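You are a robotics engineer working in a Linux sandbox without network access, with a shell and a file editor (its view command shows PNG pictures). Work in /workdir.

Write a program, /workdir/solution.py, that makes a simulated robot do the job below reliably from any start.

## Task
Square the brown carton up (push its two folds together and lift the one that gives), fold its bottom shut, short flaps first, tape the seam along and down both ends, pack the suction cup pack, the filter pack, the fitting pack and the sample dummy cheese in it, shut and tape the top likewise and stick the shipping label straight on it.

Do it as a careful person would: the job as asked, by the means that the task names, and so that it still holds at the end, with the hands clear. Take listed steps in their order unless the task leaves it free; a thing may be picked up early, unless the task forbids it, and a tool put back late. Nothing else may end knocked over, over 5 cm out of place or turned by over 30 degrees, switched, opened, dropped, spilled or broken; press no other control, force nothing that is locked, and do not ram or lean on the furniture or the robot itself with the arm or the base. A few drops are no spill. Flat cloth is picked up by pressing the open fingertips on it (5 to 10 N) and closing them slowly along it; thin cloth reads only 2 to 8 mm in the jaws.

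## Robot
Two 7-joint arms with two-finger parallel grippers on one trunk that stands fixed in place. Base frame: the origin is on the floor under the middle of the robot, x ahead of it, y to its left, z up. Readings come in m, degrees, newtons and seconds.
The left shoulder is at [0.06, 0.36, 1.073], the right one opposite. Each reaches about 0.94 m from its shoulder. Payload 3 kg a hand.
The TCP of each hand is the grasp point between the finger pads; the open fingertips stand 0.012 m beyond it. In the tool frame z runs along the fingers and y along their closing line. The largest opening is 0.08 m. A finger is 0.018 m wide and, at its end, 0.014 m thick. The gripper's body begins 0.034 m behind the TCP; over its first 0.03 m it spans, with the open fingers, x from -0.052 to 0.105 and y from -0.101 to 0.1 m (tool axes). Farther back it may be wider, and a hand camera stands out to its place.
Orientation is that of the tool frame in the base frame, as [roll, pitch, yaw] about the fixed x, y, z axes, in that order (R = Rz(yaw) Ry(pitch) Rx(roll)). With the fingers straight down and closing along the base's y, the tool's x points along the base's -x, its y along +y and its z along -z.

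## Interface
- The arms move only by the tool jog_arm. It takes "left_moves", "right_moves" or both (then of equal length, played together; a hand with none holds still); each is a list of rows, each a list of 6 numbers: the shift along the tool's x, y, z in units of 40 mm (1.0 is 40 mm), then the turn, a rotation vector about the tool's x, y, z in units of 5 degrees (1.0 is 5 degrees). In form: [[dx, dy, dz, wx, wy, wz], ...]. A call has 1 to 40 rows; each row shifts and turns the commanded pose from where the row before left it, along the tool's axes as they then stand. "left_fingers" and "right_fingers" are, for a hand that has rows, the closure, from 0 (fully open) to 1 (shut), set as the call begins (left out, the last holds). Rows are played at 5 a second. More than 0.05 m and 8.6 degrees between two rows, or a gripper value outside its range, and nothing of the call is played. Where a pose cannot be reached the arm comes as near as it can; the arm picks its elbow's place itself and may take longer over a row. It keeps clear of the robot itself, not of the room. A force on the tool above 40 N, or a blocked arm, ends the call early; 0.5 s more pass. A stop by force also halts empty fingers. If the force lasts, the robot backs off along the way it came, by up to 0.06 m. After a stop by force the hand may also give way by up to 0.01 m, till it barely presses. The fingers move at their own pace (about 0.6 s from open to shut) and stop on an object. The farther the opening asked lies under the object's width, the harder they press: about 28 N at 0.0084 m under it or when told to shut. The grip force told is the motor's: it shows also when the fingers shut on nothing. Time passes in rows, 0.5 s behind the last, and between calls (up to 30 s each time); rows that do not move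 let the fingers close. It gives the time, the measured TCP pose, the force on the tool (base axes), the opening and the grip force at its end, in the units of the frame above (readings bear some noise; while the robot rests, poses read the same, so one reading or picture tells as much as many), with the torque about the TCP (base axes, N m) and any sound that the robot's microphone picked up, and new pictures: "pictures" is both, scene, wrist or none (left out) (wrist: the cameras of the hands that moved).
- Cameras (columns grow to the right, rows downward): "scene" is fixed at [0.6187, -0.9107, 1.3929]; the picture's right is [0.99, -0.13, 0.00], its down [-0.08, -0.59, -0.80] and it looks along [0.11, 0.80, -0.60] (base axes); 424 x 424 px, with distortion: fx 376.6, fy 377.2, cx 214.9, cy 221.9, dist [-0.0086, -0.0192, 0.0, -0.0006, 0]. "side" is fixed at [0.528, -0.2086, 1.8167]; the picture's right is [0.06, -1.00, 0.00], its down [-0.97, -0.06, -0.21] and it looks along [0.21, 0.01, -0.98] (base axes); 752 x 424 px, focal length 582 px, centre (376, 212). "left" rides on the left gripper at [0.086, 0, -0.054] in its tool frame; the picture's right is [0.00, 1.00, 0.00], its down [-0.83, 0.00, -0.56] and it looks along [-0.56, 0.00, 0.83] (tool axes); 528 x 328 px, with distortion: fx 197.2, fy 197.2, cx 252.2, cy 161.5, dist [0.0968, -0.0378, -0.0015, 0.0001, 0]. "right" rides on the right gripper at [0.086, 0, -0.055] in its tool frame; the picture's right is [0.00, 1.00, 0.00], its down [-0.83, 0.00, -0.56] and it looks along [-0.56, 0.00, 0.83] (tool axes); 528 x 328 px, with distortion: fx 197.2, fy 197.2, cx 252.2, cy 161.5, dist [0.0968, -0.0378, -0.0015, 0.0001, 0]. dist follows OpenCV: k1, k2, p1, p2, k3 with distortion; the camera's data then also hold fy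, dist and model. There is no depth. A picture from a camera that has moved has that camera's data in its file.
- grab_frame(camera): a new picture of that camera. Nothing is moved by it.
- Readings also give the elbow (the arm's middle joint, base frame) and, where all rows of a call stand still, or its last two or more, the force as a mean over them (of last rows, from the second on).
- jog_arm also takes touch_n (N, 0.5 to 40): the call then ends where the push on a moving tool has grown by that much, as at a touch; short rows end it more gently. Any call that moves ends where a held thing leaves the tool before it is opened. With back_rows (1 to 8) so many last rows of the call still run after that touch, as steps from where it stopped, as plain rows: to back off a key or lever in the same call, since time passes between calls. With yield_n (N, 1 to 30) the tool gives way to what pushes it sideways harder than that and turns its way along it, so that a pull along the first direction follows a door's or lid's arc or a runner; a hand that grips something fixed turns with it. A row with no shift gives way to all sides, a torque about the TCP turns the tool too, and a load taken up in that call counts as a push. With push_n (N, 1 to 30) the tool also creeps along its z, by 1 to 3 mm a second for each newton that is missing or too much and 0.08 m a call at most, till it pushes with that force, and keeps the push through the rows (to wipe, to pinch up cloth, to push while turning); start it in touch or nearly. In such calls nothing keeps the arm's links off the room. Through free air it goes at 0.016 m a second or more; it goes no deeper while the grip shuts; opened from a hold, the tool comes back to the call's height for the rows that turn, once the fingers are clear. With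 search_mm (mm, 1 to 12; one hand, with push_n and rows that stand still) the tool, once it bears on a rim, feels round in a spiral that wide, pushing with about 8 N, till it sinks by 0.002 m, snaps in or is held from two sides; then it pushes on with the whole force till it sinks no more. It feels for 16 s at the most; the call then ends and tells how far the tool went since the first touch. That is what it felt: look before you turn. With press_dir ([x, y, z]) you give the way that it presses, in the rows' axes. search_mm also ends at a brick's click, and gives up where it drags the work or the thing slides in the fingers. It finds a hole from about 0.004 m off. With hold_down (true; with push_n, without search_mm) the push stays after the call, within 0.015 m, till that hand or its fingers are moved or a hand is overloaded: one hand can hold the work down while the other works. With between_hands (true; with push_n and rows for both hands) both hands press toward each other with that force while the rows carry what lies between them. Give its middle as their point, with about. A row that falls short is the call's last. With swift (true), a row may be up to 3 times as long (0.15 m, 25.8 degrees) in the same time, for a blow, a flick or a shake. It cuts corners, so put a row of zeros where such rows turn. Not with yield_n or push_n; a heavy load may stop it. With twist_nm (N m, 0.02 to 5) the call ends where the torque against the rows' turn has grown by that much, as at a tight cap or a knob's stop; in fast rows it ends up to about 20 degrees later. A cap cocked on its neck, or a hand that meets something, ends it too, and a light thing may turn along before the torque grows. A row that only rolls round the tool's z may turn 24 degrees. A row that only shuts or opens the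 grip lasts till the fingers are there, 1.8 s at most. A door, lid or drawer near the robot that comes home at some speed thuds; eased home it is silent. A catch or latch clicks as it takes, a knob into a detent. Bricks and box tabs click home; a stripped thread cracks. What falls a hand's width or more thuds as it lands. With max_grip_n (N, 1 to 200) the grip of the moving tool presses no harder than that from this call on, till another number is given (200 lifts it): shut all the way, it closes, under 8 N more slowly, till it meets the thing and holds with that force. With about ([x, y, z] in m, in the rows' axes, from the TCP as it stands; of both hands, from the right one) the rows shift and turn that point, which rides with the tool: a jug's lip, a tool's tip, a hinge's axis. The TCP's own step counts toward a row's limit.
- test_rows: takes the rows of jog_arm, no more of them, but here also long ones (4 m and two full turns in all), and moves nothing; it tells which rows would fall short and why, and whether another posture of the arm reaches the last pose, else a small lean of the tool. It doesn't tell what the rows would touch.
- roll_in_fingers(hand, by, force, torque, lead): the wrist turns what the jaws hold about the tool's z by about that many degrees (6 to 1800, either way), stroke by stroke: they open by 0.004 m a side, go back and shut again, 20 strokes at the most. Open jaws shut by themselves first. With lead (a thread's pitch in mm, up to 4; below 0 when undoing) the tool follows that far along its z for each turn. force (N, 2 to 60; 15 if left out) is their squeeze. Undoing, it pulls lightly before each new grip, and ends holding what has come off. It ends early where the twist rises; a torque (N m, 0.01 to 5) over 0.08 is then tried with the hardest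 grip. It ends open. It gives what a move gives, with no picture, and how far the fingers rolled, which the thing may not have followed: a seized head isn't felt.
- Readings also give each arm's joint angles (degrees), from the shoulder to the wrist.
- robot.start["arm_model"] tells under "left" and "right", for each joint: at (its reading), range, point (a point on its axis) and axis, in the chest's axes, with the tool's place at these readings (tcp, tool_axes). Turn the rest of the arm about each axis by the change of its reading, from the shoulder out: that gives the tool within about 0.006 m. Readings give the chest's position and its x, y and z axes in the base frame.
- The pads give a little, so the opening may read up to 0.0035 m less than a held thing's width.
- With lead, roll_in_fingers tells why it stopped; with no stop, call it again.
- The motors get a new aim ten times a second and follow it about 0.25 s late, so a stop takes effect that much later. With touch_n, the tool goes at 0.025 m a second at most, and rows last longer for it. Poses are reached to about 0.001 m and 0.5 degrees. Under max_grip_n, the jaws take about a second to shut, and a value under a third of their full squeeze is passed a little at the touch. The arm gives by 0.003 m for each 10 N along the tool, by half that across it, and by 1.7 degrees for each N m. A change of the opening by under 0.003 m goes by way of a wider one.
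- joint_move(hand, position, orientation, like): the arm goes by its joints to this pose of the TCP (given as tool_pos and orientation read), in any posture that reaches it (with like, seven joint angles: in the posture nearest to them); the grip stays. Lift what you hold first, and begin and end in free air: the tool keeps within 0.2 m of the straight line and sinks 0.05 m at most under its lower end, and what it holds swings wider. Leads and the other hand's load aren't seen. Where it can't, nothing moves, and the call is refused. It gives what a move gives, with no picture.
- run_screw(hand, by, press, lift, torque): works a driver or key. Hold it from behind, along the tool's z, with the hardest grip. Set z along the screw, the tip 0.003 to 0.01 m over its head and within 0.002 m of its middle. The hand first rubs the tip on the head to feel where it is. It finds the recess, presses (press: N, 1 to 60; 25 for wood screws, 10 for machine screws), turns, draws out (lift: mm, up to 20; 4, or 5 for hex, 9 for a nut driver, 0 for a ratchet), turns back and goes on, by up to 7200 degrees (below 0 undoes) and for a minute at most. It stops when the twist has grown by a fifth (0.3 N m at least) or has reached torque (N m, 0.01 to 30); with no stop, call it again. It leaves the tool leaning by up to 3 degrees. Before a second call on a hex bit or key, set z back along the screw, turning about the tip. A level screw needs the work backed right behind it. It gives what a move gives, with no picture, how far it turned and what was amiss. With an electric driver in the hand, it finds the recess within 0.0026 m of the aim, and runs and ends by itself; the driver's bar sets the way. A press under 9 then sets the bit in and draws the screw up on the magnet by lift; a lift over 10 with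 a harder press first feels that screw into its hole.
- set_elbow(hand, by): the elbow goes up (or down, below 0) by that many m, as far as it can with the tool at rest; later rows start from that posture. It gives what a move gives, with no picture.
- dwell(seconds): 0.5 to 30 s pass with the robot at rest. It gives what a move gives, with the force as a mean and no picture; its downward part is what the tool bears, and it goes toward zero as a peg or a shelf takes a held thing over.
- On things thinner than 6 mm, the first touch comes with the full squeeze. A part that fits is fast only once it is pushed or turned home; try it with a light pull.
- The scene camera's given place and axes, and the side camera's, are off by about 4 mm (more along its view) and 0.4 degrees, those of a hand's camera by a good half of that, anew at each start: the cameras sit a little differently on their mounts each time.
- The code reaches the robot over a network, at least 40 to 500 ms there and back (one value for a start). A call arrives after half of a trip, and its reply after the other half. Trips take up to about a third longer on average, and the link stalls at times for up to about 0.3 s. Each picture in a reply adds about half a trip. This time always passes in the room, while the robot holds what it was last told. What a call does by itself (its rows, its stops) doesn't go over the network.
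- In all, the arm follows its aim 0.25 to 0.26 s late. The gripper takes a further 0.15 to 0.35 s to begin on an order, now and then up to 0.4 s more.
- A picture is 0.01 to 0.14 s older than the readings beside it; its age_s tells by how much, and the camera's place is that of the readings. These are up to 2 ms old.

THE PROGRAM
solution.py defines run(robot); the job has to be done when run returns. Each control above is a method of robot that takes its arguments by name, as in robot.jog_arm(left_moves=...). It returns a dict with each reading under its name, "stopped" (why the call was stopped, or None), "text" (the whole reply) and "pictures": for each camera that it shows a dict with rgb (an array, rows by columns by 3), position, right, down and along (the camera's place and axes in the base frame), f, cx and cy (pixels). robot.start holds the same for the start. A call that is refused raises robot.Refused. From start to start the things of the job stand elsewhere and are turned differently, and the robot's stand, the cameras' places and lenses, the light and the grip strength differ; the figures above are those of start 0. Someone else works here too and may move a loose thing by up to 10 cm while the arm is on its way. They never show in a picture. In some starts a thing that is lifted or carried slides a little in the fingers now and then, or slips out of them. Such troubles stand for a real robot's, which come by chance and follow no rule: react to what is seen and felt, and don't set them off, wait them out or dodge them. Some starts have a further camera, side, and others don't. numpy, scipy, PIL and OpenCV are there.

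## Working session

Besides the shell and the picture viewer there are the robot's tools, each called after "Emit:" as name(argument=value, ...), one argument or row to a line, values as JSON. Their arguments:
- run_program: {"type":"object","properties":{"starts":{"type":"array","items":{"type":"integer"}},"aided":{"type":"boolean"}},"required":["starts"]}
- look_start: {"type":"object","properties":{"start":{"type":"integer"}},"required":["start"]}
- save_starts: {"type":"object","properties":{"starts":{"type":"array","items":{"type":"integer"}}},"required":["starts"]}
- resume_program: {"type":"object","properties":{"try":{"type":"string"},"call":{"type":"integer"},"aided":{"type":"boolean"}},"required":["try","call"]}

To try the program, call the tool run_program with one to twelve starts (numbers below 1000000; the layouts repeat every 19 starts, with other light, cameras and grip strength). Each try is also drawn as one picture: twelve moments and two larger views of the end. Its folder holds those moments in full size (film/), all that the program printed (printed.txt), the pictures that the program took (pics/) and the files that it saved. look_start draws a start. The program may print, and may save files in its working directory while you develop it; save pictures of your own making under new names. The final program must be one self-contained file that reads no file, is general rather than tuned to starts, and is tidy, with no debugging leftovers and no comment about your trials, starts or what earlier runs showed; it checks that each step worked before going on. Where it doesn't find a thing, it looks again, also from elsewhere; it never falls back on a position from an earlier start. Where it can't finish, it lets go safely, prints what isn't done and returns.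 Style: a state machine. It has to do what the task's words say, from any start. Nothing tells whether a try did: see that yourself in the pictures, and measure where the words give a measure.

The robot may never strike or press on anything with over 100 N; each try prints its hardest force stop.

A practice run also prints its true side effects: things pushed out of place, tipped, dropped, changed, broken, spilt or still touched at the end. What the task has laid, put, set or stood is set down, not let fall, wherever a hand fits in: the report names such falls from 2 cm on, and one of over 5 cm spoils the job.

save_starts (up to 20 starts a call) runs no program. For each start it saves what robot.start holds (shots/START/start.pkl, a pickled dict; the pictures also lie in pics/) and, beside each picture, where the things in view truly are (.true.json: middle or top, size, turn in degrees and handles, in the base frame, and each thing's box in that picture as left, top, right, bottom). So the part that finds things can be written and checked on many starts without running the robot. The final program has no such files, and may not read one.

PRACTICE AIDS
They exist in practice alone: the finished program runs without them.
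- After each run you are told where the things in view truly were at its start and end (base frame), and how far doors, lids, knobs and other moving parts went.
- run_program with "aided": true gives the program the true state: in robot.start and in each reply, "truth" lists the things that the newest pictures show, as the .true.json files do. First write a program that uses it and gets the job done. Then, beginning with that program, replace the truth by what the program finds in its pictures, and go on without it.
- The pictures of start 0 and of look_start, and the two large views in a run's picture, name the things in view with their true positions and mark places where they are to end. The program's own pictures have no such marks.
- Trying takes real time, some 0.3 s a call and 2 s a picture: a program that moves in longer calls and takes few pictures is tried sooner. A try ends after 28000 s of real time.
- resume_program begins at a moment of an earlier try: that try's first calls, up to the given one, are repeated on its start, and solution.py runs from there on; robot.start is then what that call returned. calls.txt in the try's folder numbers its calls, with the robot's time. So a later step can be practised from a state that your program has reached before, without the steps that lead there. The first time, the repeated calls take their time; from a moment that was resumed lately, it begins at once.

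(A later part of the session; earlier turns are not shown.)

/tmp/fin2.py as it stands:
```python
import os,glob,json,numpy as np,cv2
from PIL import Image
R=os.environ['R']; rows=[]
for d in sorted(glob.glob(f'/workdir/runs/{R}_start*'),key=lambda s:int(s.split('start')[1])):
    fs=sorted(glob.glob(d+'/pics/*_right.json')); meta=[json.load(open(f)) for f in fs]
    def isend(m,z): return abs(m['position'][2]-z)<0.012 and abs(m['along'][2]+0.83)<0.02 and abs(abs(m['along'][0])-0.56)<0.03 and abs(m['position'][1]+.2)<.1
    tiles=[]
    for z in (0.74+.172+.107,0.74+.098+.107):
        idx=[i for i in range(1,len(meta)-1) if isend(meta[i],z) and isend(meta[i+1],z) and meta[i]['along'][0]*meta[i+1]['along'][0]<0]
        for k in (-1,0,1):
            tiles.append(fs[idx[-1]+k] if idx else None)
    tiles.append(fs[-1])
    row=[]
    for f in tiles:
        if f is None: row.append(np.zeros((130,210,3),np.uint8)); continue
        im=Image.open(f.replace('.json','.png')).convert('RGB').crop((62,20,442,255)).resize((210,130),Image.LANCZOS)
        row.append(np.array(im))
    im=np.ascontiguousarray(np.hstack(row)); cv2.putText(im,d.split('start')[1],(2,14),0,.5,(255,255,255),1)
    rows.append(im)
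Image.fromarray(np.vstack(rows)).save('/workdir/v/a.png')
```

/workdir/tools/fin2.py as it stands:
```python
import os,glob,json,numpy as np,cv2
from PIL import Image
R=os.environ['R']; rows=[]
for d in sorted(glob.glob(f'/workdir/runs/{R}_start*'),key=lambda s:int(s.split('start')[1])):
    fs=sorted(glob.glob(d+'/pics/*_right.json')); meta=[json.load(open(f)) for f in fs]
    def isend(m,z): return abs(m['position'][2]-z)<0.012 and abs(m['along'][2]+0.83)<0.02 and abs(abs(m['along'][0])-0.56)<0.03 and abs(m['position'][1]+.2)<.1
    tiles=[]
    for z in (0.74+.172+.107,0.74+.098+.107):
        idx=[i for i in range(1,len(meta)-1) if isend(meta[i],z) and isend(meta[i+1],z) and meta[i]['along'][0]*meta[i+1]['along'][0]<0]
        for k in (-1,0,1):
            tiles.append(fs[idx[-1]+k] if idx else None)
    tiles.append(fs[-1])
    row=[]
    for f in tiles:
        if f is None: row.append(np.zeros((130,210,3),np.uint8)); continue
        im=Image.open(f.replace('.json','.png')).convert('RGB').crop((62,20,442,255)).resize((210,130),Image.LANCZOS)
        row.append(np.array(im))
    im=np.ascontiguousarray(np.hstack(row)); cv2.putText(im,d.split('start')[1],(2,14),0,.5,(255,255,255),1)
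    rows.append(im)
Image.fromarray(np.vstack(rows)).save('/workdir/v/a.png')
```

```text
truly, at the end (base frame, m): brown carton middle [0.696, -0.287, 0.79], turned 179.0 degrees; suction cup pack middle [0.746, -0.208, 0.765], turned 180.0 degrees; brown carton inside top [0.697, -0.21, 0.748], turned 179.0 degrees; filter pack middle [0.655, -0.207, 0.767], turned 0.0 degrees; fitting pack middle [0.653, -0.21, 0.801], turned 0.0 degrees; sample dummy cheese middle [0.735, -0.209, 0.801], turned 101.0 degrees; shipping label middle [0.689, -0.241, 0.84], turned -90.0 degrees; blue tape gun middle [0.768, -0.618, 0.769], turned 13.0 degrees; label feeder middle [0.878, 0.046, 0.777], turned -98.0 degrees; brown carton back top flap middle [0.693, -0.171, 0.838], turned to 90.1 degrees (shut 90.0, open 0.0); brown carton back wall middle [0.694, -0.133, 0.79], turned to 91.5 degrees (shut 90.0, open 0.0); brown carton front top flap middle [0.696, -0.249, 0.838], turned to 90.1 degrees (shut 90.0, open 0.0)
truly, parts that move: brown carton left bottom flap turns from 90 (shut) to 0 (open) degrees: 0 at the start, -5.2 to 107.2 on the way, 89.7 at the end; brown carton front bottom flap turns from 90 (shut) to 0 (open) degrees: 0 at the start, -108 to 90.3 on the way, 90 at the end; brown carton left wall turns from 90 (shut) to 0 (open) degrees: 2 at the start, 2 to 135 on the way, 88.5 at the end; brown carton back bottom flap turns from 90 (shut) to 0 (open) degrees: 0 at the start, -107.9 to 90.3 on the way, 90 at the end; brown carton back wall turns from 90 (shut) to 0 (open) degrees: 178 at the start, 45 to 178 on the way, 91.5 at the end; brown carton left top flap turns from 90 (shut) to 0 (open) degrees: 0 at the start, 0 to 94.7 on the way, 89.8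 at the end; brown carton front top flap turns from 90 (shut) to 0 (open) degrees: 0 at the start, -107.5 to 90.3 on the way, 90.1 at the end; brown carton back top flap turns from 90 (shut) to 0 (open) degrees: 0 at the start, -108.1 to 90.3 on the way, 90.1 at the end
pack: stopped in row 8 (left hand): the held thing left the tool; the commanded pose is now the measured one
The job is done.

start 275: the program ran to its end; ended at 962 s after 371 calls; force stops 0; side effects: none; picture: runs/103_start275/film.png
truly, at the start (base frame, m): brown carton middle [0.695, -0.123, 0.742], turned -72.0 degrees; suction cup pack middle [0.607, 0.221, 0.758], turned -87.0 degrees; brown carton inside top [0.654, -0.136, 0.818], turned -72.0 degrees; filter pack middle [0.799, 0.219, 0.76], turned -42.0 degrees; fitting pack middle [0.731, 0.108, 0.754], turned -4.0 degrees; sample dummy cheese middle [0.602, 0.067, 0.758], turned -93.0 degrees; shipping label middle [0.907, 0.152, 0.815], turned -114.0 degrees; brown carton back bottom flap middle [0.659, -0.292, 0.751], turned to 0.0 degrees (shut 90.0, open 0.0); brown carton front bottom flap middle [0.612, -0.15, 0.742], turned to 0.0 degrees (shut 90.0, open 0.0); brown carton left bottom flap middle [0.607, -0.12, 0.748], turned to 0.0 degrees (shut 90.0, open 0.0); brown carton back wall middle [0.741, -0.266, 0.751], turned to 178.0 degrees (shut 90.0, open 0.0); brown carton left wall middle [0.685, -0.095, 0.748], turned to 2.0 degrees (shut 90.0, open 0.0); brown carton left top flap middle [0.764, -0.069, 0.748], turned to 0.0 degrees (shut 90.0, open 0.0); brown carton back top flap middle [0.823, -0.239, 0.751], turned to 0.0 degrees (shut 90.0, open 0.0)
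truly, at the end (base frame, m): brown carton middle [0.698, -0.269, 0.79], turned 179.0 degrees; suction cup pack middle [0.741, -0.191, 0.765], turned 179.0 degrees; brown carton inside top [0.7, -0.192, 0.748], turned 179.0 degrees; filter pack middle [0.656, -0.191, 0.767], turned -1.0 degrees; fitting pack middle [0.657, -0.192, 0.801], turned 179.0 degrees; sample dummy cheese middle [0.731, -0.193, 0.801], turned -154.0 degrees; shipping label middle [0.689, -0.221, 0.84], turned -92.0 degrees; blue tape gun middle [0.755, -0.489, 0.769], turned 15.0 degrees; label feeder middle [0.93, 0.141, 0.777], turned -114.0 degrees; brown carton back top flap middle [0.695, -0.153, 0.838], turned to 90.0 degrees (shut 90.0, open 0.0); brown carton back wall middle [0.696, -0.115, 0.79], turned to 92.3 degrees (shut 90.0, open 0.0); small round dummy cheese middle [0.718, -0.882, 0.771], turned -69.0 degrees; brown carton front top flap middle [0.699, -0.231, 0.838], turned to 90.1 degrees (shut 90.0, open 0.0); small round dummy cheese middle [0.801, -0.882, 0.771], turned 153.0 degrees
truly, parts that move: brown carton back bottom flap turns from 90 (shut) to 0 (open) degrees: 0 at the start, -108.3 to 90.3 on the way, 90 at the end; brown carton front bottom flap turns from 90 (shut) to 0 (open) degrees: 0 at the start, -109.8 to 90.3 on the way, 90 at the end; brown carton left bottom flap turns from 90 (shut) to 0 (open) degrees: 0 at the start, -6.2 to 108 on the way, 89.7 at the end; brown carton back wall turns from 90 (shut) to 0 (open) degrees: 178 at the start, 46.5 to 178 on the way, 92.3 at the end; brown carton left wall turns from 90 (shut) to 0 (open) degrees: 2 at the start, 2 to 133.5 on the way, 87.7 at the end; brown carton left top flap turns from 90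 (shut) to 0 (open) degrees: 0 at the start, 0 to 98.3 on the way, 89.8 at the end; brown carton back top flap turns from 90 (shut) to 0 (open) degrees: 0 at the start, -110.1 to 90.3 on the way, 90 at the end; brown carton front top flap turns from 90 (shut) to 0 (open) degrees: 0 at the start, -108 to 90.3 on the way, 90.1 at the end
The job is done.

start 276: the program ran to its end; ended at 1030 s after 427 calls; force stops 0; side effects: none; picture: runs/103_start276/film.png
truly, at the start (base frame, m): brown carton middle [0.691, -0.274, 0.742], turned -76.0 degrees; suction cup pack middle [0.808, 0.021, 0.758], turned -81.0 degrees; brown carton inside top [0.65, -0.284, 0.818], turned -76.0 degrees; filter pack middle [0.668, -0.082, 0.76], turned 155.0 degrees; fitting pack middle [0.733, 0.198, 0.754], turned -6.0 degrees; sample dummy cheese middle [0.707, -0.002, 0.758], turned 12.0 degrees; shipping label middle [0.92, -0.097, 0.815], turned -50.0 degrees; brown carton back bottom flap middle [0.643, -0.44, 0.751], turned to 0.0 degrees (shut 90.0, open 0.0); brown carton front bottom flap middle [0.607, -0.294, 0.742], turned to 0.0 degrees (shut 90.0, open 0.0); brown carton left bottom flap middle [0.604, -0.264, 0.748], turned to 0.0 degrees (shut 90.0, open 0.0); brown carton back wall middle [0.727, -0.42, 0.751], turned to 178.0 degrees (shut 90.0, open 0.0); brown carton left wall middle [0.684, -0.245, 0.748], turned to 2.0 degrees (shut 90.0, open 0.0); brown carton left top flap middle [0.764, -0.225, 0.748], turned to 0.0 degrees (shut 90.0, open 0.0); brown carton back top flap middle [0.81, -0.399, 0.751], turned to 0.0 degrees (shut 90.0, open 0.0); brown carton front top flap middle [0.775, -0.254, 0.742], turned to 0.0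 degrees (shut 90.0, open 0.0)
truly, at the end (base frame, m): brown carton middle [0.702, -0.036, 0.79], turned -179.0 degrees; suction cup pack middle [0.746, 0.038, 0.765], turned -179.0 degrees; brown carton inside top [0.7, 0.04, 0.748], turned -179.0 degrees; filter pack middle [0.658, 0.04, 0.767], turned 2.0 degrees; fitting pack middle [0.652, 0.039, 0.801], turned -179.0 degrees; sample dummy cheese middle [0.737, 0.04, 0.801], turned 58.0 degrees; shipping label middle [0.688, 0.01, 0.84], turned -90.0 degrees; blue tape gun middle [0.779, -0.699, 0.769], turned 17.0 degrees; brown carton back top flap middle [0.694, 0.079, 0.838], turned to 90.0 degrees (shut 90.0, open 0.0); brown carton back wall middle [0.693, 0.117, 0.79], turned to 92.1 degrees (shut 90.0, open 0.0)
truly, parts that move: brown carton back bottom flap turns from 90 (shut) to 0 (open) degrees: 0 at the start, -108.9 to 90.3 on the way, 90 at the end; brown carton front bottom flap turns from 90 (shut) to 0 (open) degrees: 0 at the start, -111 to 90.3 on the way, 90 at the end; brown carton left bottom flap turns from 90 (shut) to 0 (open) degrees: 0 at the start, -5 to 109.1 on the way, 89.7 at the end; brown carton back wall turns from 90 (shut) to 0 (open) degrees: 178 at the start, 46.1 to 178 on the way, 92.1 at the end; brown carton left wall turns from 90 (shut) to 0 (open) degrees: 2 at the start, 2 to 133.9 on the way, 87.9 at the end; brown carton left top flap turns from 90 (shut) to 0 (open) degrees: 0 at the start, 0 to 96.2 on the way, 89.8 at the end; brown carton back top flap turns from 90 (shut) to 0 (open) degrees: 0 at the start, -108.5 to 90.3 on the way, 90 at the end; brown carton front top flap turns from 90 (shut) to 0 (open) degrees: 0 at the start, -109.1 to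 90.3 on the way, 90.1 at the end
pack: stopped in row 9 (right hand): the held thing left the tool; the commanded pose is now the measured one
The job is done.

start 277: the program ran to its end; ended at 1053 s after 403 calls; force stops 0; side effects: none; picture: runs/103_start277/film.png
truly, at the start (base frame, m): brown carton middle [0.686, -0.232, 0.742], turned -72.0 degrees; suction cup pack middle [0.782, 0.138, 0.758], turned 78.0 degrees; brown carton inside top [0.646, -0.246, 0.818], turned -72.0 degrees; filter pack middle [0.713, -0.043, 0.76], turned 80.0 degrees; fitting pack middle [0.865, -0.016, 0.754], turned 12.0 degrees; sample dummy cheese middle [0.652, 0.159, 0.758], turned -41.0 degrees; shipping label middle [0.891, 0.094, 0.815], turned -93.0 degrees; brown carton back bottom flap middle [0.652, -0.402, 0.751], turned to 0.0 degrees (shut 90.0, open 0.0); brown carton front bottom flap middle [0.604, -0.26, 0.742], turned to 0.0 degrees (shut 90.0, open 0.0); brown carton left bottom flap middle [0.599, -0.23, 0.748], turned to 0.0 degrees (shut 90.0, open 0.0); brown carton back wall middle [0.734, -0.375, 0.751], turned to 178.0 degrees (shut 90.0, open 0.0); brown carton left wall middle [0.677, -0.204, 0.748], turned to 2.0 degrees (shut 90.0, open 0.0); brown carton left top flap middle [0.755, -0.178, 0.748], turned to 0.0 degrees (shut 90.0, open 0.0); brown carton back top flap middle [0.816, -0.347, 0.751], turned to 0.0 degrees (shut 90.0, open 0.0); brown carton front top flap middle [0.768, -0.205, 0.742], turned to 0.0 degrees (shut 90.0, open 0.0); label feeder middle [0.916, 0.093, 0.777], turned -93.0 degrees
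truly, at the end (base frame, m): brown carton middle [0.697, -0.287, 0.79], turned 180.0 degrees; suction cup pack middle [0.743, -0.21, 0.765], turned 0.0 degrees; brown carton inside top [0.697, -0.211, 0.748], turned 180.0 degrees; filter pack middle [0.655, -0.208, 0.767], turned 0.0 degrees; fitting pack middle [0.652, -0.212, 0.801], turned -180.0 degrees; sample dummy cheese middle [0.735, -0.208, 0.801], turned -71.0 degrees; shipping label middle [0.686, -0.238, 0.84], turned -91.0 degrees; blue tape gun middle [0.775, -0.612, 0.769], turned -11.0 degrees; label feeder middle [0.916, 0.093, 0.777], turned -93.0 degrees; brown carton front top flap middle [0.697, -0.249, 0.838], turned to 90.1 degrees (shut 90.0, open 0.0); brown carton back top flap middle [0.693, -0.172, 0.838], turned to 90.0 degrees (shut 90.0, open 0.0); brown carton back wall middle [0.693, -0.134, 0.79], turned to 91.7 degrees (shut 90.0, open 0.0)
truly, parts that move: brown carton back bottom flap turns from 90 (shut) to 0 (open) degrees: 0 at the start, -111.9 to 90.3 on the way, 90 at the end; brown carton front bottom flap turns from 90 (shut) to 0 (open) degrees: 0 at the start, -108.4 to 90.3 on the way, 90 at the end; brown carton left bottom flap turns from 90 (shut) to 0 (open) degrees: 0 at the start, -5.2 to 110.2 on the way, 89.7 at the end; brown carton back wall turns from 90 (shut) to 0 (open) degrees: 178 at the start, 45 to 178 on the way, 91.7 at the end; brown carton left wall turns from 90 (shut) to 0 (open) degrees: 2 at the start, 2 to 135 on the way, 88.3 at the end; brown carton left top flap turns from 90 (shut) to 0 (open) degrees: 0 at the start, 0 to 96.7 on the way, 89.8 at the end; brown carton back top flap turns from 90 (shut) to 0 (open) degrees: 0 at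 the start, -108.3 to 90.3 on the way, 90 at the end; brown carton front top flap turns from 90 (shut) to 0 (open) degrees: 0 at the start, -107.7 to 90.3 on the way, 90.1 at the end
true_up: a pose was out of reach
The job is done.

start 278: the program ran to its end; ended at 917 s after 378 calls; force stops 0; side effects: none; picture: runs/103_start278/film.png
truly, at the start (base frame, m): brown carton middle [0.642, -0.248, 0.742], turned -76.0 degrees; suction cup pack middle [0.665, 0.19, 0.758], turned 158.0 degrees; brown carton inside top [0.601, -0.258, 0.818], turned -76.0 degrees; filter pack middle [0.655, -0.024, 0.76], turned -115.0 degrees; fitting pack middle [0.665, 0.096, 0.754], turned -35.0 degrees; sample dummy cheese middle [0.743, -0.059, 0.758], turned 159.0 degrees; shipping label middle [0.868, -0.026, 0.815], turned -95.0 degrees; brown carton back bottom flap middle [0.594, -0.414, 0.751], turned to 0.0 degrees (shut 90.0, open 0.0); brown carton right bottom flap middle [0.605, -0.442, 0.744], turned to -0.0 degrees (shut 90.0, open 0.0); brown carton front bottom flap middle [0.558, -0.268, 0.742], turned to 0.0 degrees (shut 90.0, open 0.0); brown carton back wall middle [0.677, -0.393, 0.751], turned to 178.0 degrees (shut 90.0, open 0.0); brown carton left bottom flap middle [0.554, -0.238, 0.748], turned to 0.0 degrees (shut 90.0, open 0.0); brown carton left wall middle [0.634, -0.218, 0.748], turned to 2.0 degrees (shut 90.0, open 0.0); brown carton back top flap middle [0.761, -0.373, 0.751], turned to 0.0 degrees (shut 90.0, open 0.0); brown carton front top flap middle [0.725, -0.227, 0.742], turned to 0.0 degrees (shut 90.0, open 0.0); brown carton left top flap middle [0.714, -0.199, 0.748], turned to 0.0 degrees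 (shut 90.0, open 0.0)
truly, at the end (base frame, m): brown carton middle [0.7, -0.305, 0.79], turned 179.0 degrees; suction cup pack middle [0.747, -0.227, 0.765], turned 180.0 degrees; brown carton inside top [0.701, -0.228, 0.748], turned 179.0 degrees; filter pack middle [0.66, -0.226, 0.767], turned 179.0 degrees; fitting pack middle [0.661, -0.229, 0.801], turned 0.0 degrees; sample dummy cheese middle [0.738, -0.227, 0.801], turned 107.0 degrees; shipping label middle [0.691, -0.258, 0.84], turned -90.0 degrees; blue tape gun middle [0.759, -0.627, 0.769], turned -15.0 degrees; brown carton front top flap middle [0.701, -0.266, 0.838], turned to 90.1 degrees (shut 90.0, open 0.0); label feeder middle [0.894, -0.029, 0.777], turned -95.0 degrees; brown carton back wall middle [0.697, -0.151, 0.79], turned to 92.3 degrees (shut 90.0, open 0.0); brown carton back top flap middle [0.696, -0.189, 0.838], turned to 90.0 degrees (shut 90.0, open 0.0)
truly, parts that move: brown carton back bottom flap turns from 90 (shut) to 0 (open) degrees: 0 at the start, -108.8 to 90.3 on the way, 90 at the end; brown carton right bottom flap turns from 90 (shut) to 0 (open) degrees: -0 at the start, -2.3 to 112.3 on the way, 89.7 at the end; brown carton front bottom flap turns from 90 (shut) to 0 (open) degrees: 0 at the start, -109.5 to 90.3 on the way, 90 at the end; brown carton back wall turns from 90 (shut) to 0 (open) degrees: 178 at the start, 45 to 178 on the way, 92.3 at the end; brown carton left bottom flap turns from 90 (shut) to 0 (open) degrees: 0 at the start, -5.2 to 109.4 on the way, 89.7 at the end; brown carton left wall turns from 90 (shut) to 0 (open) degrees: 2 at the start, 2 to 135 on the way, 87.7 at the end; brown carton back top flap turns from 90 (shut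) to 0 (open) degrees: 0 at the start, -107.7 to 90.3 on the way, 90 at the end; brown carton front top flap turns from 90 (shut) to 0 (open) degrees: 0 at the start, -109.2 to 90.3 on the way, 90.1 at the end
The job is done.

start 279: the program ran to its end; ended at 921 s after 381 calls; force stops 0; side effects: none; picture: runs/103_start279/film.png
truly, at the start (base frame, m): brown carton middle [0.671, -0.153, 0.742], turned -91.0 degrees; suction cup pack middle [0.651, 0.006, 0.758], turned 170.0 degrees; brown carton inside top [0.629, -0.152, 0.818], turned -91.0 degrees; filter pack middle [0.663, 0.101, 0.76], turned 3.0 degrees; fitting pack middle [0.707, 0.178, 0.754], turned -33.0 degrees; sample dummy cheese middle [0.82, 0.076, 0.758], turned 52.0 degrees; shipping label middle [0.898, 0.204, 0.815], turned -73.0 degrees; brown carton back bottom flap middle [0.581, -0.301, 0.751], turned to 0.0 degrees (shut 90.0, open 0.0); brown carton front bottom flap middle [0.585, -0.151, 0.742], turned to 0.0 degrees (shut 90.0, open 0.0); brown carton left bottom flap middle [0.589, -0.121, 0.748], turned to 0.0 degrees (shut 90.0, open 0.0); brown carton right bottom flap middle [0.584, -0.331, 0.744], turned to -0.0 degrees (shut 90.0, open 0.0); brown carton back wall middle [0.667, -0.303, 0.751], turned to 178.0 degrees (shut 90.0, open 0.0); brown carton left wall middle [0.672, -0.123, 0.748], turned to 2.0 degrees (shut 90.0, open 0.0); brown carton right wall middle [0.667, -0.333, 0.744], turned to 2.0 degrees (shut 90.0, open 0.0); brown carton back top flap middle [0.754, -0.305, 0.751], turned to 0.0 degrees (shut 90.0, open 0.0); brown carton left top flap middle [0.754, -0.125, 0.748], turned to 0.0 degrees (shut 90.0, open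 0.0)
truly, at the end (base frame, m): brown carton middle [0.704, -0.29, 0.79], turned 178.0 degrees; suction cup pack middle [0.749, -0.213, 0.765], turned 177.0 degrees; brown carton inside top [0.706, -0.213, 0.748], turned 178.0 degrees; filter pack middle [0.668, -0.21, 0.767], turned 179.0 degrees; fitting pack middle [0.663, -0.21, 0.801], turned -2.0 degrees; sample dummy cheese middle [0.743, -0.213, 0.801], turned 103.0 degrees; shipping label middle [0.696, -0.24, 0.84], turned -92.0 degrees; blue tape gun middle [0.836, -0.55, 0.769], turned -5.0 degrees; label feeder middle [0.923, 0.212, 0.777], turned -73.0 degrees; small round dummy cheese middle [0.718, -0.882, 0.771], turned -69.0 degrees; brown carton front top flap middle [0.705, -0.252, 0.838], turned to 90.1 degrees (shut 90.0, open 0.0); brown carton back top flap middle [0.702, -0.174, 0.838], turned to 90.0 degrees (shut 90.0, open 0.0); brown carton back wall middle [0.703, -0.136, 0.79], turned to 92.3 degrees (shut 90.0, open 0.0); small round dummy cheese middle [0.801, -0.882, 0.771], turned 153.0 degrees
truly, parts that move: brown carton back bottom flap turns from 90 (shut) to 0 (open) degrees: 0 at the start, -108 to 90.3 on the way, 90 at the end; brown carton front bottom flap turns from 90 (shut) to 0 (open) degrees: 0 at the start, -107.8 to 90.3 on the way, 90 at the end; brown carton left bottom flap turns from 90 (shut) to 0 (open) degrees: 0 at the start, -5.1 to 107.4 on the way, 89.7 at the end; brown carton right bottom flap turns from 90 (shut) to 0 (open) degrees: -0 at the start, -1.5 to 109.2 on the way, 89.7 at the end; brown carton back wall turns from 90 (shut) to 0 (open) degrees: 178 at the start, 45.8 to 178 on the way, 92.3 at the end; brown carton left wall turns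 from 90 (shut) to 0 (open) degrees: 2 at the start, 2 to 134.2 on the way, 87.7 at the end; brown carton right wall turns from 90 (shut) to 0 (open) degrees: 2 at the start, 2 to 134.2 on the way, 87.7 at the end; brown carton back top flap turns from 90 (shut) to 0 (open) degrees: 0 at the start, -108.9 to 90.3 on the way, 90 at the end
return_gun: stopped in row 14 (right hand): the held thing left the tool; the commanded pose is now the measured one
The job is done.

start 280: the program ran to its end; ended at 1085 s after 441 calls; force stops 0; side effects: none; picture: runs/103_start280/film.png
truly, at the start (base frame, m): brown carton middle [0.771, -0.292, 0.742], turned -80.0 degrees; suction cup pack middle [0.606, 0.098, 0.758], turned 118.0 degrees; brown carton inside top [0.73, -0.299, 0.818], turned -80.0 degrees; filter pack middle [0.666, -0.034, 0.76], turned 58.0 degrees; fitting pack middle [0.809, -0.08, 0.754], turned -12.0 degrees; sample dummy cheese middle [0.725, 0.052, 0.758], turned 159.0 degrees; shipping label middle [0.916, 0.072, 0.815], turned -99.0 degrees; brown carton left bottom flap middle [0.685, -0.277, 0.748], turned to 0.0 degrees (shut 90.0, open 0.0); brown carton front bottom flap middle [0.686, -0.307, 0.742], turned to 0.0 degrees (shut 90.0, open 0.0); brown carton back bottom flap middle [0.713, -0.454, 0.751], turned to 0.0 degrees (shut 90.0, open 0.0); brown carton left wall middle [0.766, -0.262, 0.748], turned to 2.0 degrees (shut 90.0, open 0.0); brown carton back wall middle [0.798, -0.439, 0.751], turned to 178.0 degrees (shut 90.0, open 0.0)
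truly, at the end (base frame, m): brown carton middle [0.705, -0.285, 0.79], turned -178.0 degrees; suction cup pack middle [0.749, -0.205, 0.765], turned 1.0 degrees; brown carton inside top [0.703, -0.208, 0.748], turned -178.0 degrees; filter pack middle [0.661, -0.207, 0.767], turned 3.0 degrees; fitting pack middle [0.659, -0.21, 0.801], turned 1.0 degrees; sample dummy cheese middle [0.74, -0.207, 0.801], turned -139.0 degrees; shipping label middle [0.697, -0.236, 0.84], turned -88.0 degrees; blue tape gun middle [0.85, -0.644, 0.769], turned -8.0 degrees; brown carton back top flap middle [0.698, -0.17, 0.838], turned to 90.0 degrees (shut 90.0, open 0.0); brown carton back wall middle [0.697, -0.131, 0.79], turned to 91.6 degrees (shut 90.0, open 0.0); label feeder middle [0.942, 0.068, 0.777], turned -99.0 degrees; brown carton front top flap middle [0.704, -0.247, 0.838], turned to 90.1 degrees (shut 90.0, open 0.0)
truly, parts that move: brown carton left bottom flap turns from 90 (shut) to 0 (open) degrees: 0 at the start, -4.8 to 107.1 on the way, 89.7 at the end; brown carton front bottom flap turns from 90 (shut) to 0 (open) degrees: 0 at the start, -108 to 90.3 on the way, 90 at the end; brown carton back bottom flap turns from 90 (shut) to 0 (open) degrees: 0 at the start, -108.2 to 90.3 on the way, 90 at the end; brown carton left wall turns from 90 (shut) to 0 (open) degrees: 2 at the start, 2 to 135 on the way, 88.4 at the end; brown carton back wall turns from 90 (shut) to 0 (open) degrees: 178 at the start, 45 to 178 on the way, 91.6 at the end; brown carton back top flap turns from 90 (shut) to 0 (open) degrees: 0 at the start, -109.7 to 90.3 on the way, 90 at the end; brown carton left top flap turns from 90 (shut) to 0 (open) degrees: 0 at the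 start, 0 to 97.5 on the way, 89.8 at the end; brown carton front top flap turns from 90 (shut) to 0 (open) degrees: 0 at the start, -109.2 to 90.3 on the way, 90.1 at the end
return_gun: stopped in row 24 (right hand): the held thing left the tool; the commanded pose is now the measured one
The job is done.

start 281: the program ran to its end; ended at 935 s after 373 calls; force stops 0; side effects: none; picture: runs/103_start281/film.png
truly, at the start (base frame, m): brown carton middle [0.764, -0.225, 0.742], turned -88.0 degrees; suction cup pack middle [0.646, -0.059, 0.758], turned 93.0 degrees; brown carton inside top [0.721, -0.226, 0.818], turned -88.0 degrees; filter pack middle [0.608, 0.171, 0.76], turned -109.0 degrees; fitting pack middle [0.691, 0.106, 0.754], turned -179.0 degrees; sample dummy cheese middle [0.827, 0.176, 0.758], turned -112.0 degrees; shipping label middle [0.902, 0.055, 0.815], turned -105.0 degrees; brown carton front bottom flap middle [0.677, -0.228, 0.742], turned to 0.0 degrees (shut 90.0, open 0.0); brown carton left bottom flap middle [0.68, -0.198, 0.748], turned to 0.0 degrees (shut 90.0, open 0.0); brown carton back bottom flap middle [0.683, -0.378, 0.751], turned to 0.0 degrees (shut 90.0, open 0.0); brown carton right bottom flap middle [0.688, -0.408, 0.744], turned to -0.0 degrees (shut 90.0, open 0.0); brown carton left wall middle [0.762, -0.195, 0.748], turned to 2.0 degrees (shut 90.0, open 0.0); brown carton back wall middle [0.77, -0.375, 0.751], turned to 178.0 degrees (shut 90.0, open 0.0); brown carton right wall middle [0.771, -0.405, 0.744], turned to 2.0 degrees (shut 90.0, open 0.0)
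truly, at the end (base frame, m): brown carton middle [0.7, -0.288, 0.79], turned -179.0 degrees; suction cup pack middle [0.745, -0.209, 0.765], turned -178.0 degrees; brown carton inside top [0.699, -0.211, 0.748], turned -179.0 degrees; filter pack middle [0.656, -0.211, 0.767], turned 1.0 degrees; fitting pack middle [0.654, -0.211, 0.801], turned 1.0 degrees; sample dummy cheese middle [0.732, -0.208, 0.801], turned -149.0 degrees; shipping label middle [0.692, -0.239, 0.84], turned -89.0 degrees; blue tape gun middle [0.796, -0.564, 0.769], turned -2.0 degrees; label feeder middle [0.927, 0.048, 0.777], turned -105.0 degrees; brown carton front top flap middle [0.7, -0.25, 0.838], turned to 90.1 degrees (shut 90.0, open 0.0); brown carton back top flap middle [0.695, -0.172, 0.838], turned to 90.0 degrees (shut 90.0, open 0.0); brown carton back wall middle [0.694, -0.134, 0.79], turned to 91.7 degrees (shut 90.0, open 0.0)
truly, parts that move: brown carton front bottom flap turns from 90 (shut) to 0 (open) degrees: 0 at the start, -108.1 to 90.3 on the way, 90 at the end; brown carton left bottom flap turns from 90 (shut) to 0 (open) degrees: 0 at the start, -5 to 107.7 on the way, 89.7 at the end; brown carton back bottom flap turns from 90 (shut) to 0 (open) degrees: 0 at the start, -107.3 to 90.3 on the way, 90 at the end; brown carton right bottom flap turns from 90 (shut) to 0 (open) degrees: -0 at the start, -1 to 110.5 on the way, 89.7 at the end; brown carton left wall turns from 90 (shut) to 0 (open) degrees: 2 at the start, 2 to 135 on the way, 88.3 at the end; brown carton back wall turns from 90 (shut) to 0 (open) degrees: 178 at the start, 45 to 178 on the way, 91.7 at the end; brown carton right wall turns from 90 (shut) to 0 (open) degrees: 2 at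 the start, 2 to 135 on the way, 88.3 at the end; brown carton back top flap turns from 90 (shut) to 0 (open) degrees: 0 at the start, -109.6 to 90.3 on the way, 90 at the end
The job is done.

start 282: the program ran to its end; ended at 1119 s after 412 calls; force stops 0; side effects: none; picture: runs/103_start282/film.png
truly, at the start (base frame, m): brown carton middle [0.738, -0.222, 0.742], turned -118.0 degrees; suction cup pack middle [0.695, 0.247, 0.758], turned -66.0 degrees; brown carton inside top [0.7, -0.203, 0.818], turned -118.0 degrees; filter pack middle [0.811, -0.056, 0.76], turned -48.0 degrees; fitting pack middle [0.693, -0.029, 0.754], turned 65.0 degrees; sample dummy cheese middle [0.776, 0.063, 0.758], turned -62.0 degrees; shipping label middle [0.869, 0.128, 0.815], turned -101.0 degrees; brown carton back bottom flap middle [0.592, -0.315, 0.751], turned to 0.0 degrees (shut 90.0, open 0.0); brown carton right bottom flap middle [0.581, -0.343, 0.744], turned to -0.0 degrees (shut 90.0, open 0.0); brown carton back wall middle [0.668, -0.355, 0.751], turned to 178.0 degrees (shut 90.0, open 0.0); brown carton right wall middle [0.654, -0.382, 0.744], turned to 2.0 degrees (shut 90.0, open 0.0); brown carton front bottom flap middle [0.661, -0.182, 0.742], turned to 0.0 degrees (shut 90.0, open 0.0); brown carton back top flap middle [0.745, -0.395, 0.751], turned to 0.0 degrees (shut 90.0, open 0.0); brown carton right top flap middle [0.727, -0.42, 0.744], turned to -0.0 degrees (shut 90.0, open 0.0); brown carton left bottom flap middle [0.679, -0.157, 0.748], turned to 0.0 degrees (shut 90.0, open 0.0); label feeder middle [0.894, 0.123, 0.777], turned -101.0 degrees
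truly, at the end (base frame, m): brown carton middle [0.699, -0.287, 0.79], turned -179.0 degrees; brown carton inside top [0.697, -0.21, 0.748], turned -179.0 degrees; filter pack middle [0.657, -0.209, 0.767], turned 1.0 degrees; fitting pack middle [0.654, -0.211, 0.801], turned 1.0 degrees; sample dummy cheese middle [0.733, -0.21, 0.801], turned -98.0 degrees; shipping label middle [0.687, -0.239, 0.84], turned -89.0 degrees; blue tape gun middle [0.741, -0.682, 0.769], turned 23.0 degrees; label feeder middle [0.894, 0.123, 0.777], turned -101.0 degrees; brown carton front top flap middle [0.698, -0.249, 0.838], turned to 90.0 degrees (shut 90.0, open 0.0); brown carton back top flap middle [0.692, -0.171, 0.838], turned to 90.0 degrees (shut 90.0, open 0.0); brown carton back wall middle [0.691, -0.133, 0.79], turned to 91.5 degrees (shut 90.0, open 0.0)
truly, parts that move: brown carton back bottom flap turns from 90 (shut) to 0 (open) degrees: 0 at the start, -107.9 to 90.3 on the way, 90 at the end; brown carton right bottom flap turns from 90 (shut) to 0 (open) degrees: -0 at the start, -1.4 to 110.5 on the way, 89.7 at the end; brown carton back wall turns from 90 (shut) to 0 (open) degrees: 178 at the start, 45 to 178 on the way, 91.5 at the end; brown carton right wall turns from 90 (shut) to 0 (open) degrees: 2 at the start, 2 to 135 on the way, 88.5 at the end; brown carton front bottom flap turns from 90 (shut) to 0 (open) degrees: 0 at the start, -109.1 to 90.3 on the way, 90 at the end; brown carton back top flap turns from 90 (shut) to 0 (open) degrees: 0 at the start, -109.5 to 90.3 on the way, 90 at the end; brown carton right top flap turns from 90 (shut) to 0 (open) degrees: -0 at the start, -0 to 95.5 on the way, 89.7 at the end; brown carton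 left bottom flap turns from 90 (shut) to 0 (open) degrees: 0 at the start, -4.7 to 109.3 on the way, 89.7 at the end
The job is done.
```

```bash
cd /workdir; rm -f v/a.png v/b.png; R=103 python3 - < /tmp/fin2.py; cmp solution.py solution_103.py && echo same; python3 - <<'E'
import cv2, numpy as np, glob, os
fs=sorted(f for f in glob.glob('/workdir/runs/103_start282/pics/*.png') if 'right' in f or 'left' in f)
fs=[f for f in fs if int(os.path.basename(f)[:3])>235][:20]
im=[cv2.putText(cv2.resize(cv2.imread(f),(380,236),interpolation=cv2.INTER_AREA),os.path.basename(f)[:-4],(4,18),0,.55,(0,255,0),2) for f in fs]
im+=[im[0]*0]*(-len(im)%4)
cv2.imwrite('/workdir/v/b.png',np.vstack([np.hstack(im[i:i+4]) for i in range(0,len(im),4)]))
E
```

```text
same
```

View /workdir/v/a.png

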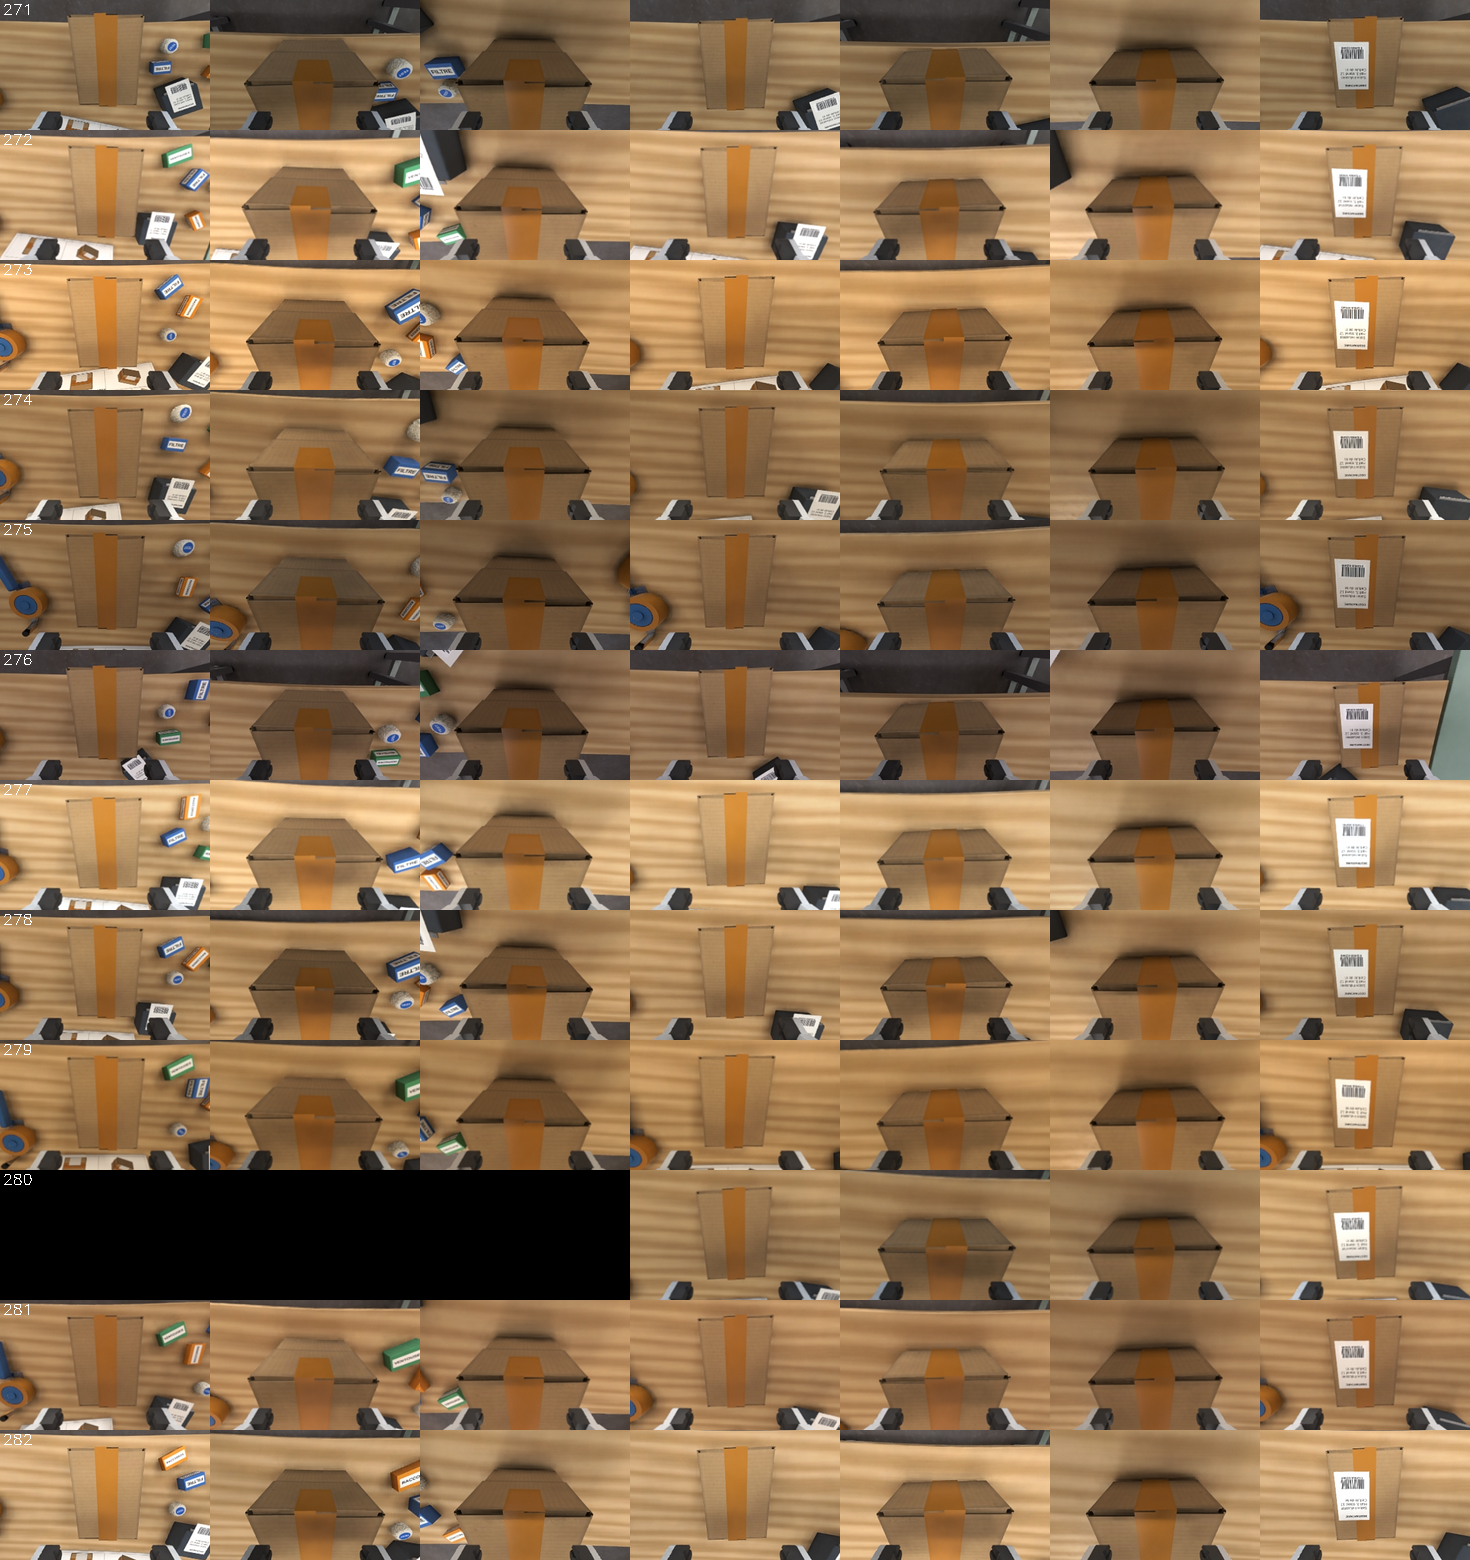

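View /workdir/v/b.png

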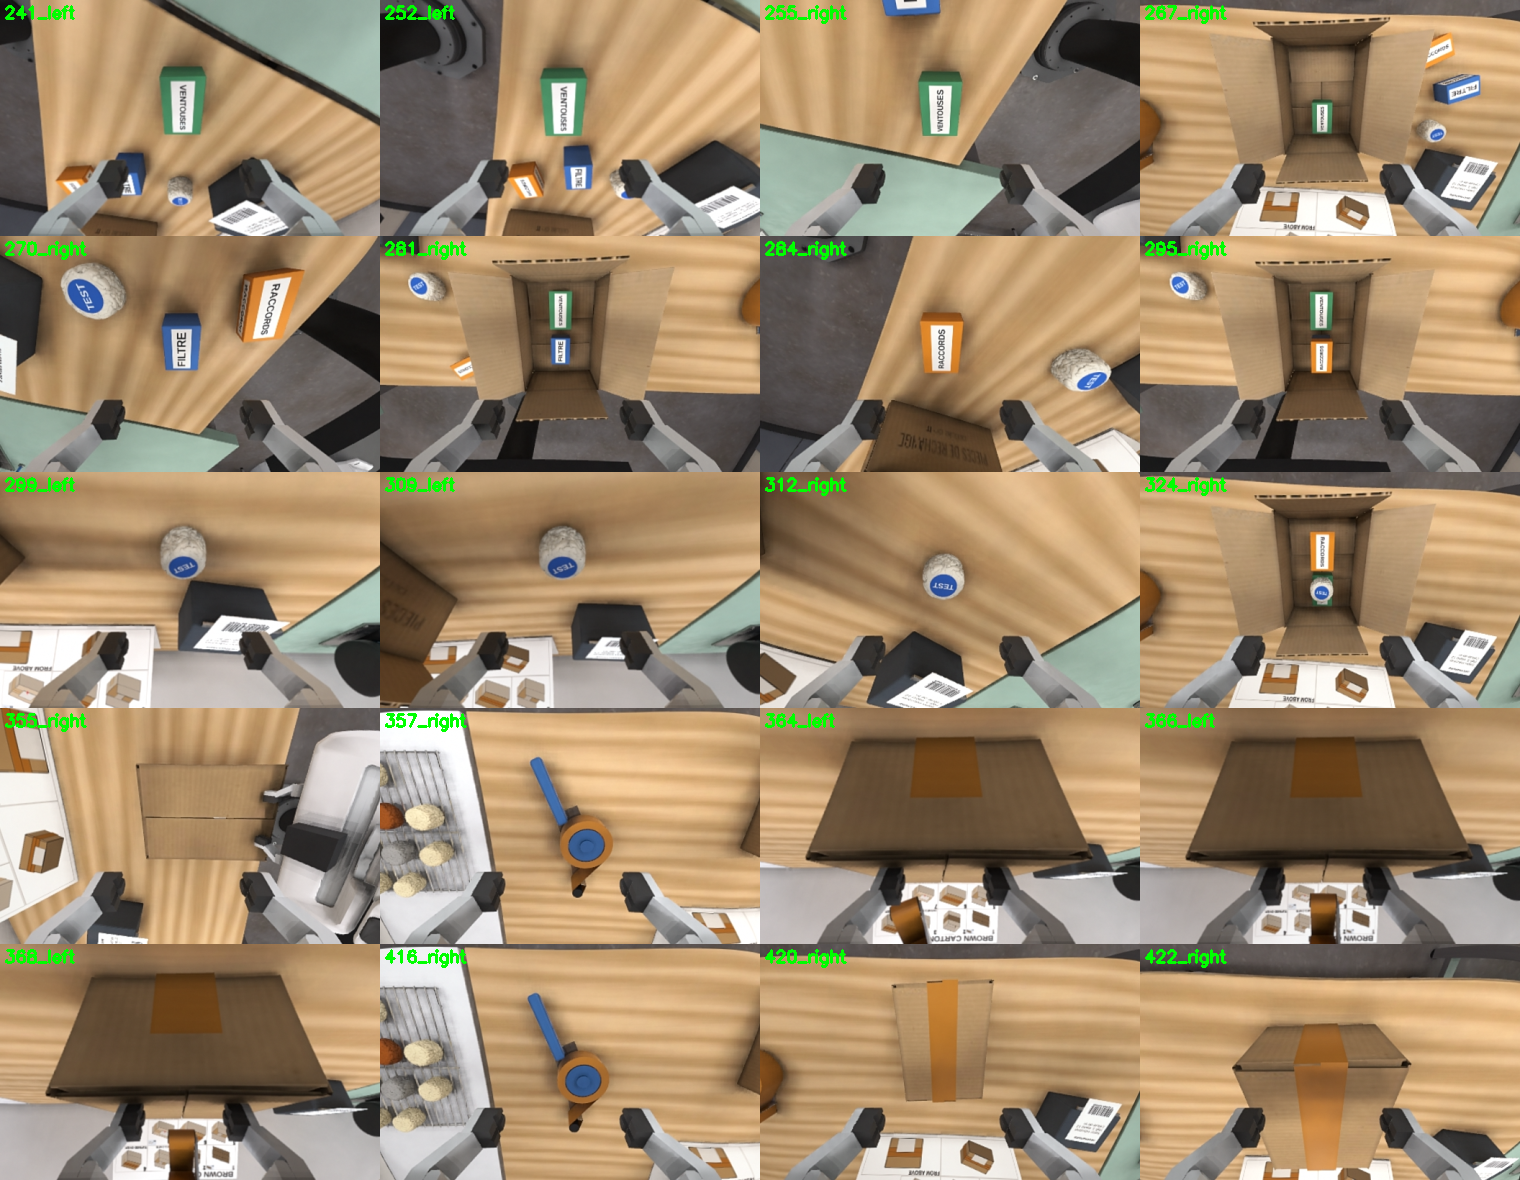

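```bash
cd /workdir; rm -f v/a.png; ls runs/103_start280/pics/*.png | xargs -n1 basename | tr '\n' ' '; grep -c grab_frame runs/103_start280/calls.txt; python3 - <<'E'
import cv2, numpy as np, glob, os
fs=sorted(f for f in glob.glob('/workdir/runs/103_start280/pics/*.png') if 'right' in f or 'left' in f)
fs=[f for f in fs if int(os.path.basename(f)[:3])>150][:35]
im=[cv2.putText(cv2.resize(cv2.imread(f),(310,193),interpolation=cv2.INTER_AREA),os.path.basename(f)[:-4],(4,18),0,.55,(0,255,0),2) for f in fs]
im+=[im[0]*0]*(-len(im)%5)
cv2.imwrite('/workdir/v/a.png',np.vstack([np.hstack(im[i:i+5]) for i in range(0,len(im),5)]))
E
ls runs/103_start280/film
```

```text
000_left.png 000_right.png 000_scene.png 000_side.png 005_right.png 006_left.png 008_right.png 016_left.png 029_left.png 032_left.png 045_left.png 049_right.png 058_right.png 082_right.png 097_right.png 136_right.png 138_right.png 145_left.png 148_left.png 195_right.png 197_right.png 199_right.png 202_right.png 205_right.png 207_right.png 209_right.png 211_right.png 213_right.png 215_right.png 225_right.png 227_right.png 229_right.png 231_right.png 233_right.png 235_right.png 237_right.png 252_right.png 254_right.png 256_right.png 258_right.png 260_right.png 262_right.png 264_right.png 275_right.png 277_right.png 280_right.png 283_right.png 294_right.png 301_right.png 313_right.png 315_right.png 327_right.png 330_right.png 342_right.png 344_right.png 356_right.png 386_right.png 389_right.png 395_left.png 397_left.png 445_right.png 449_right.png 451_right.png 454_right.png 459_left.png 470_right.png 481_right.png 493_right.png 64
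00_0s.png
01_43s.png
02_69s.png
03_120s.png
04_185s.png
05_268s.png
06_334s.png
07_471s.png
08_651s.png
09_855s.png
10_948s.png
11_1085s.png
```

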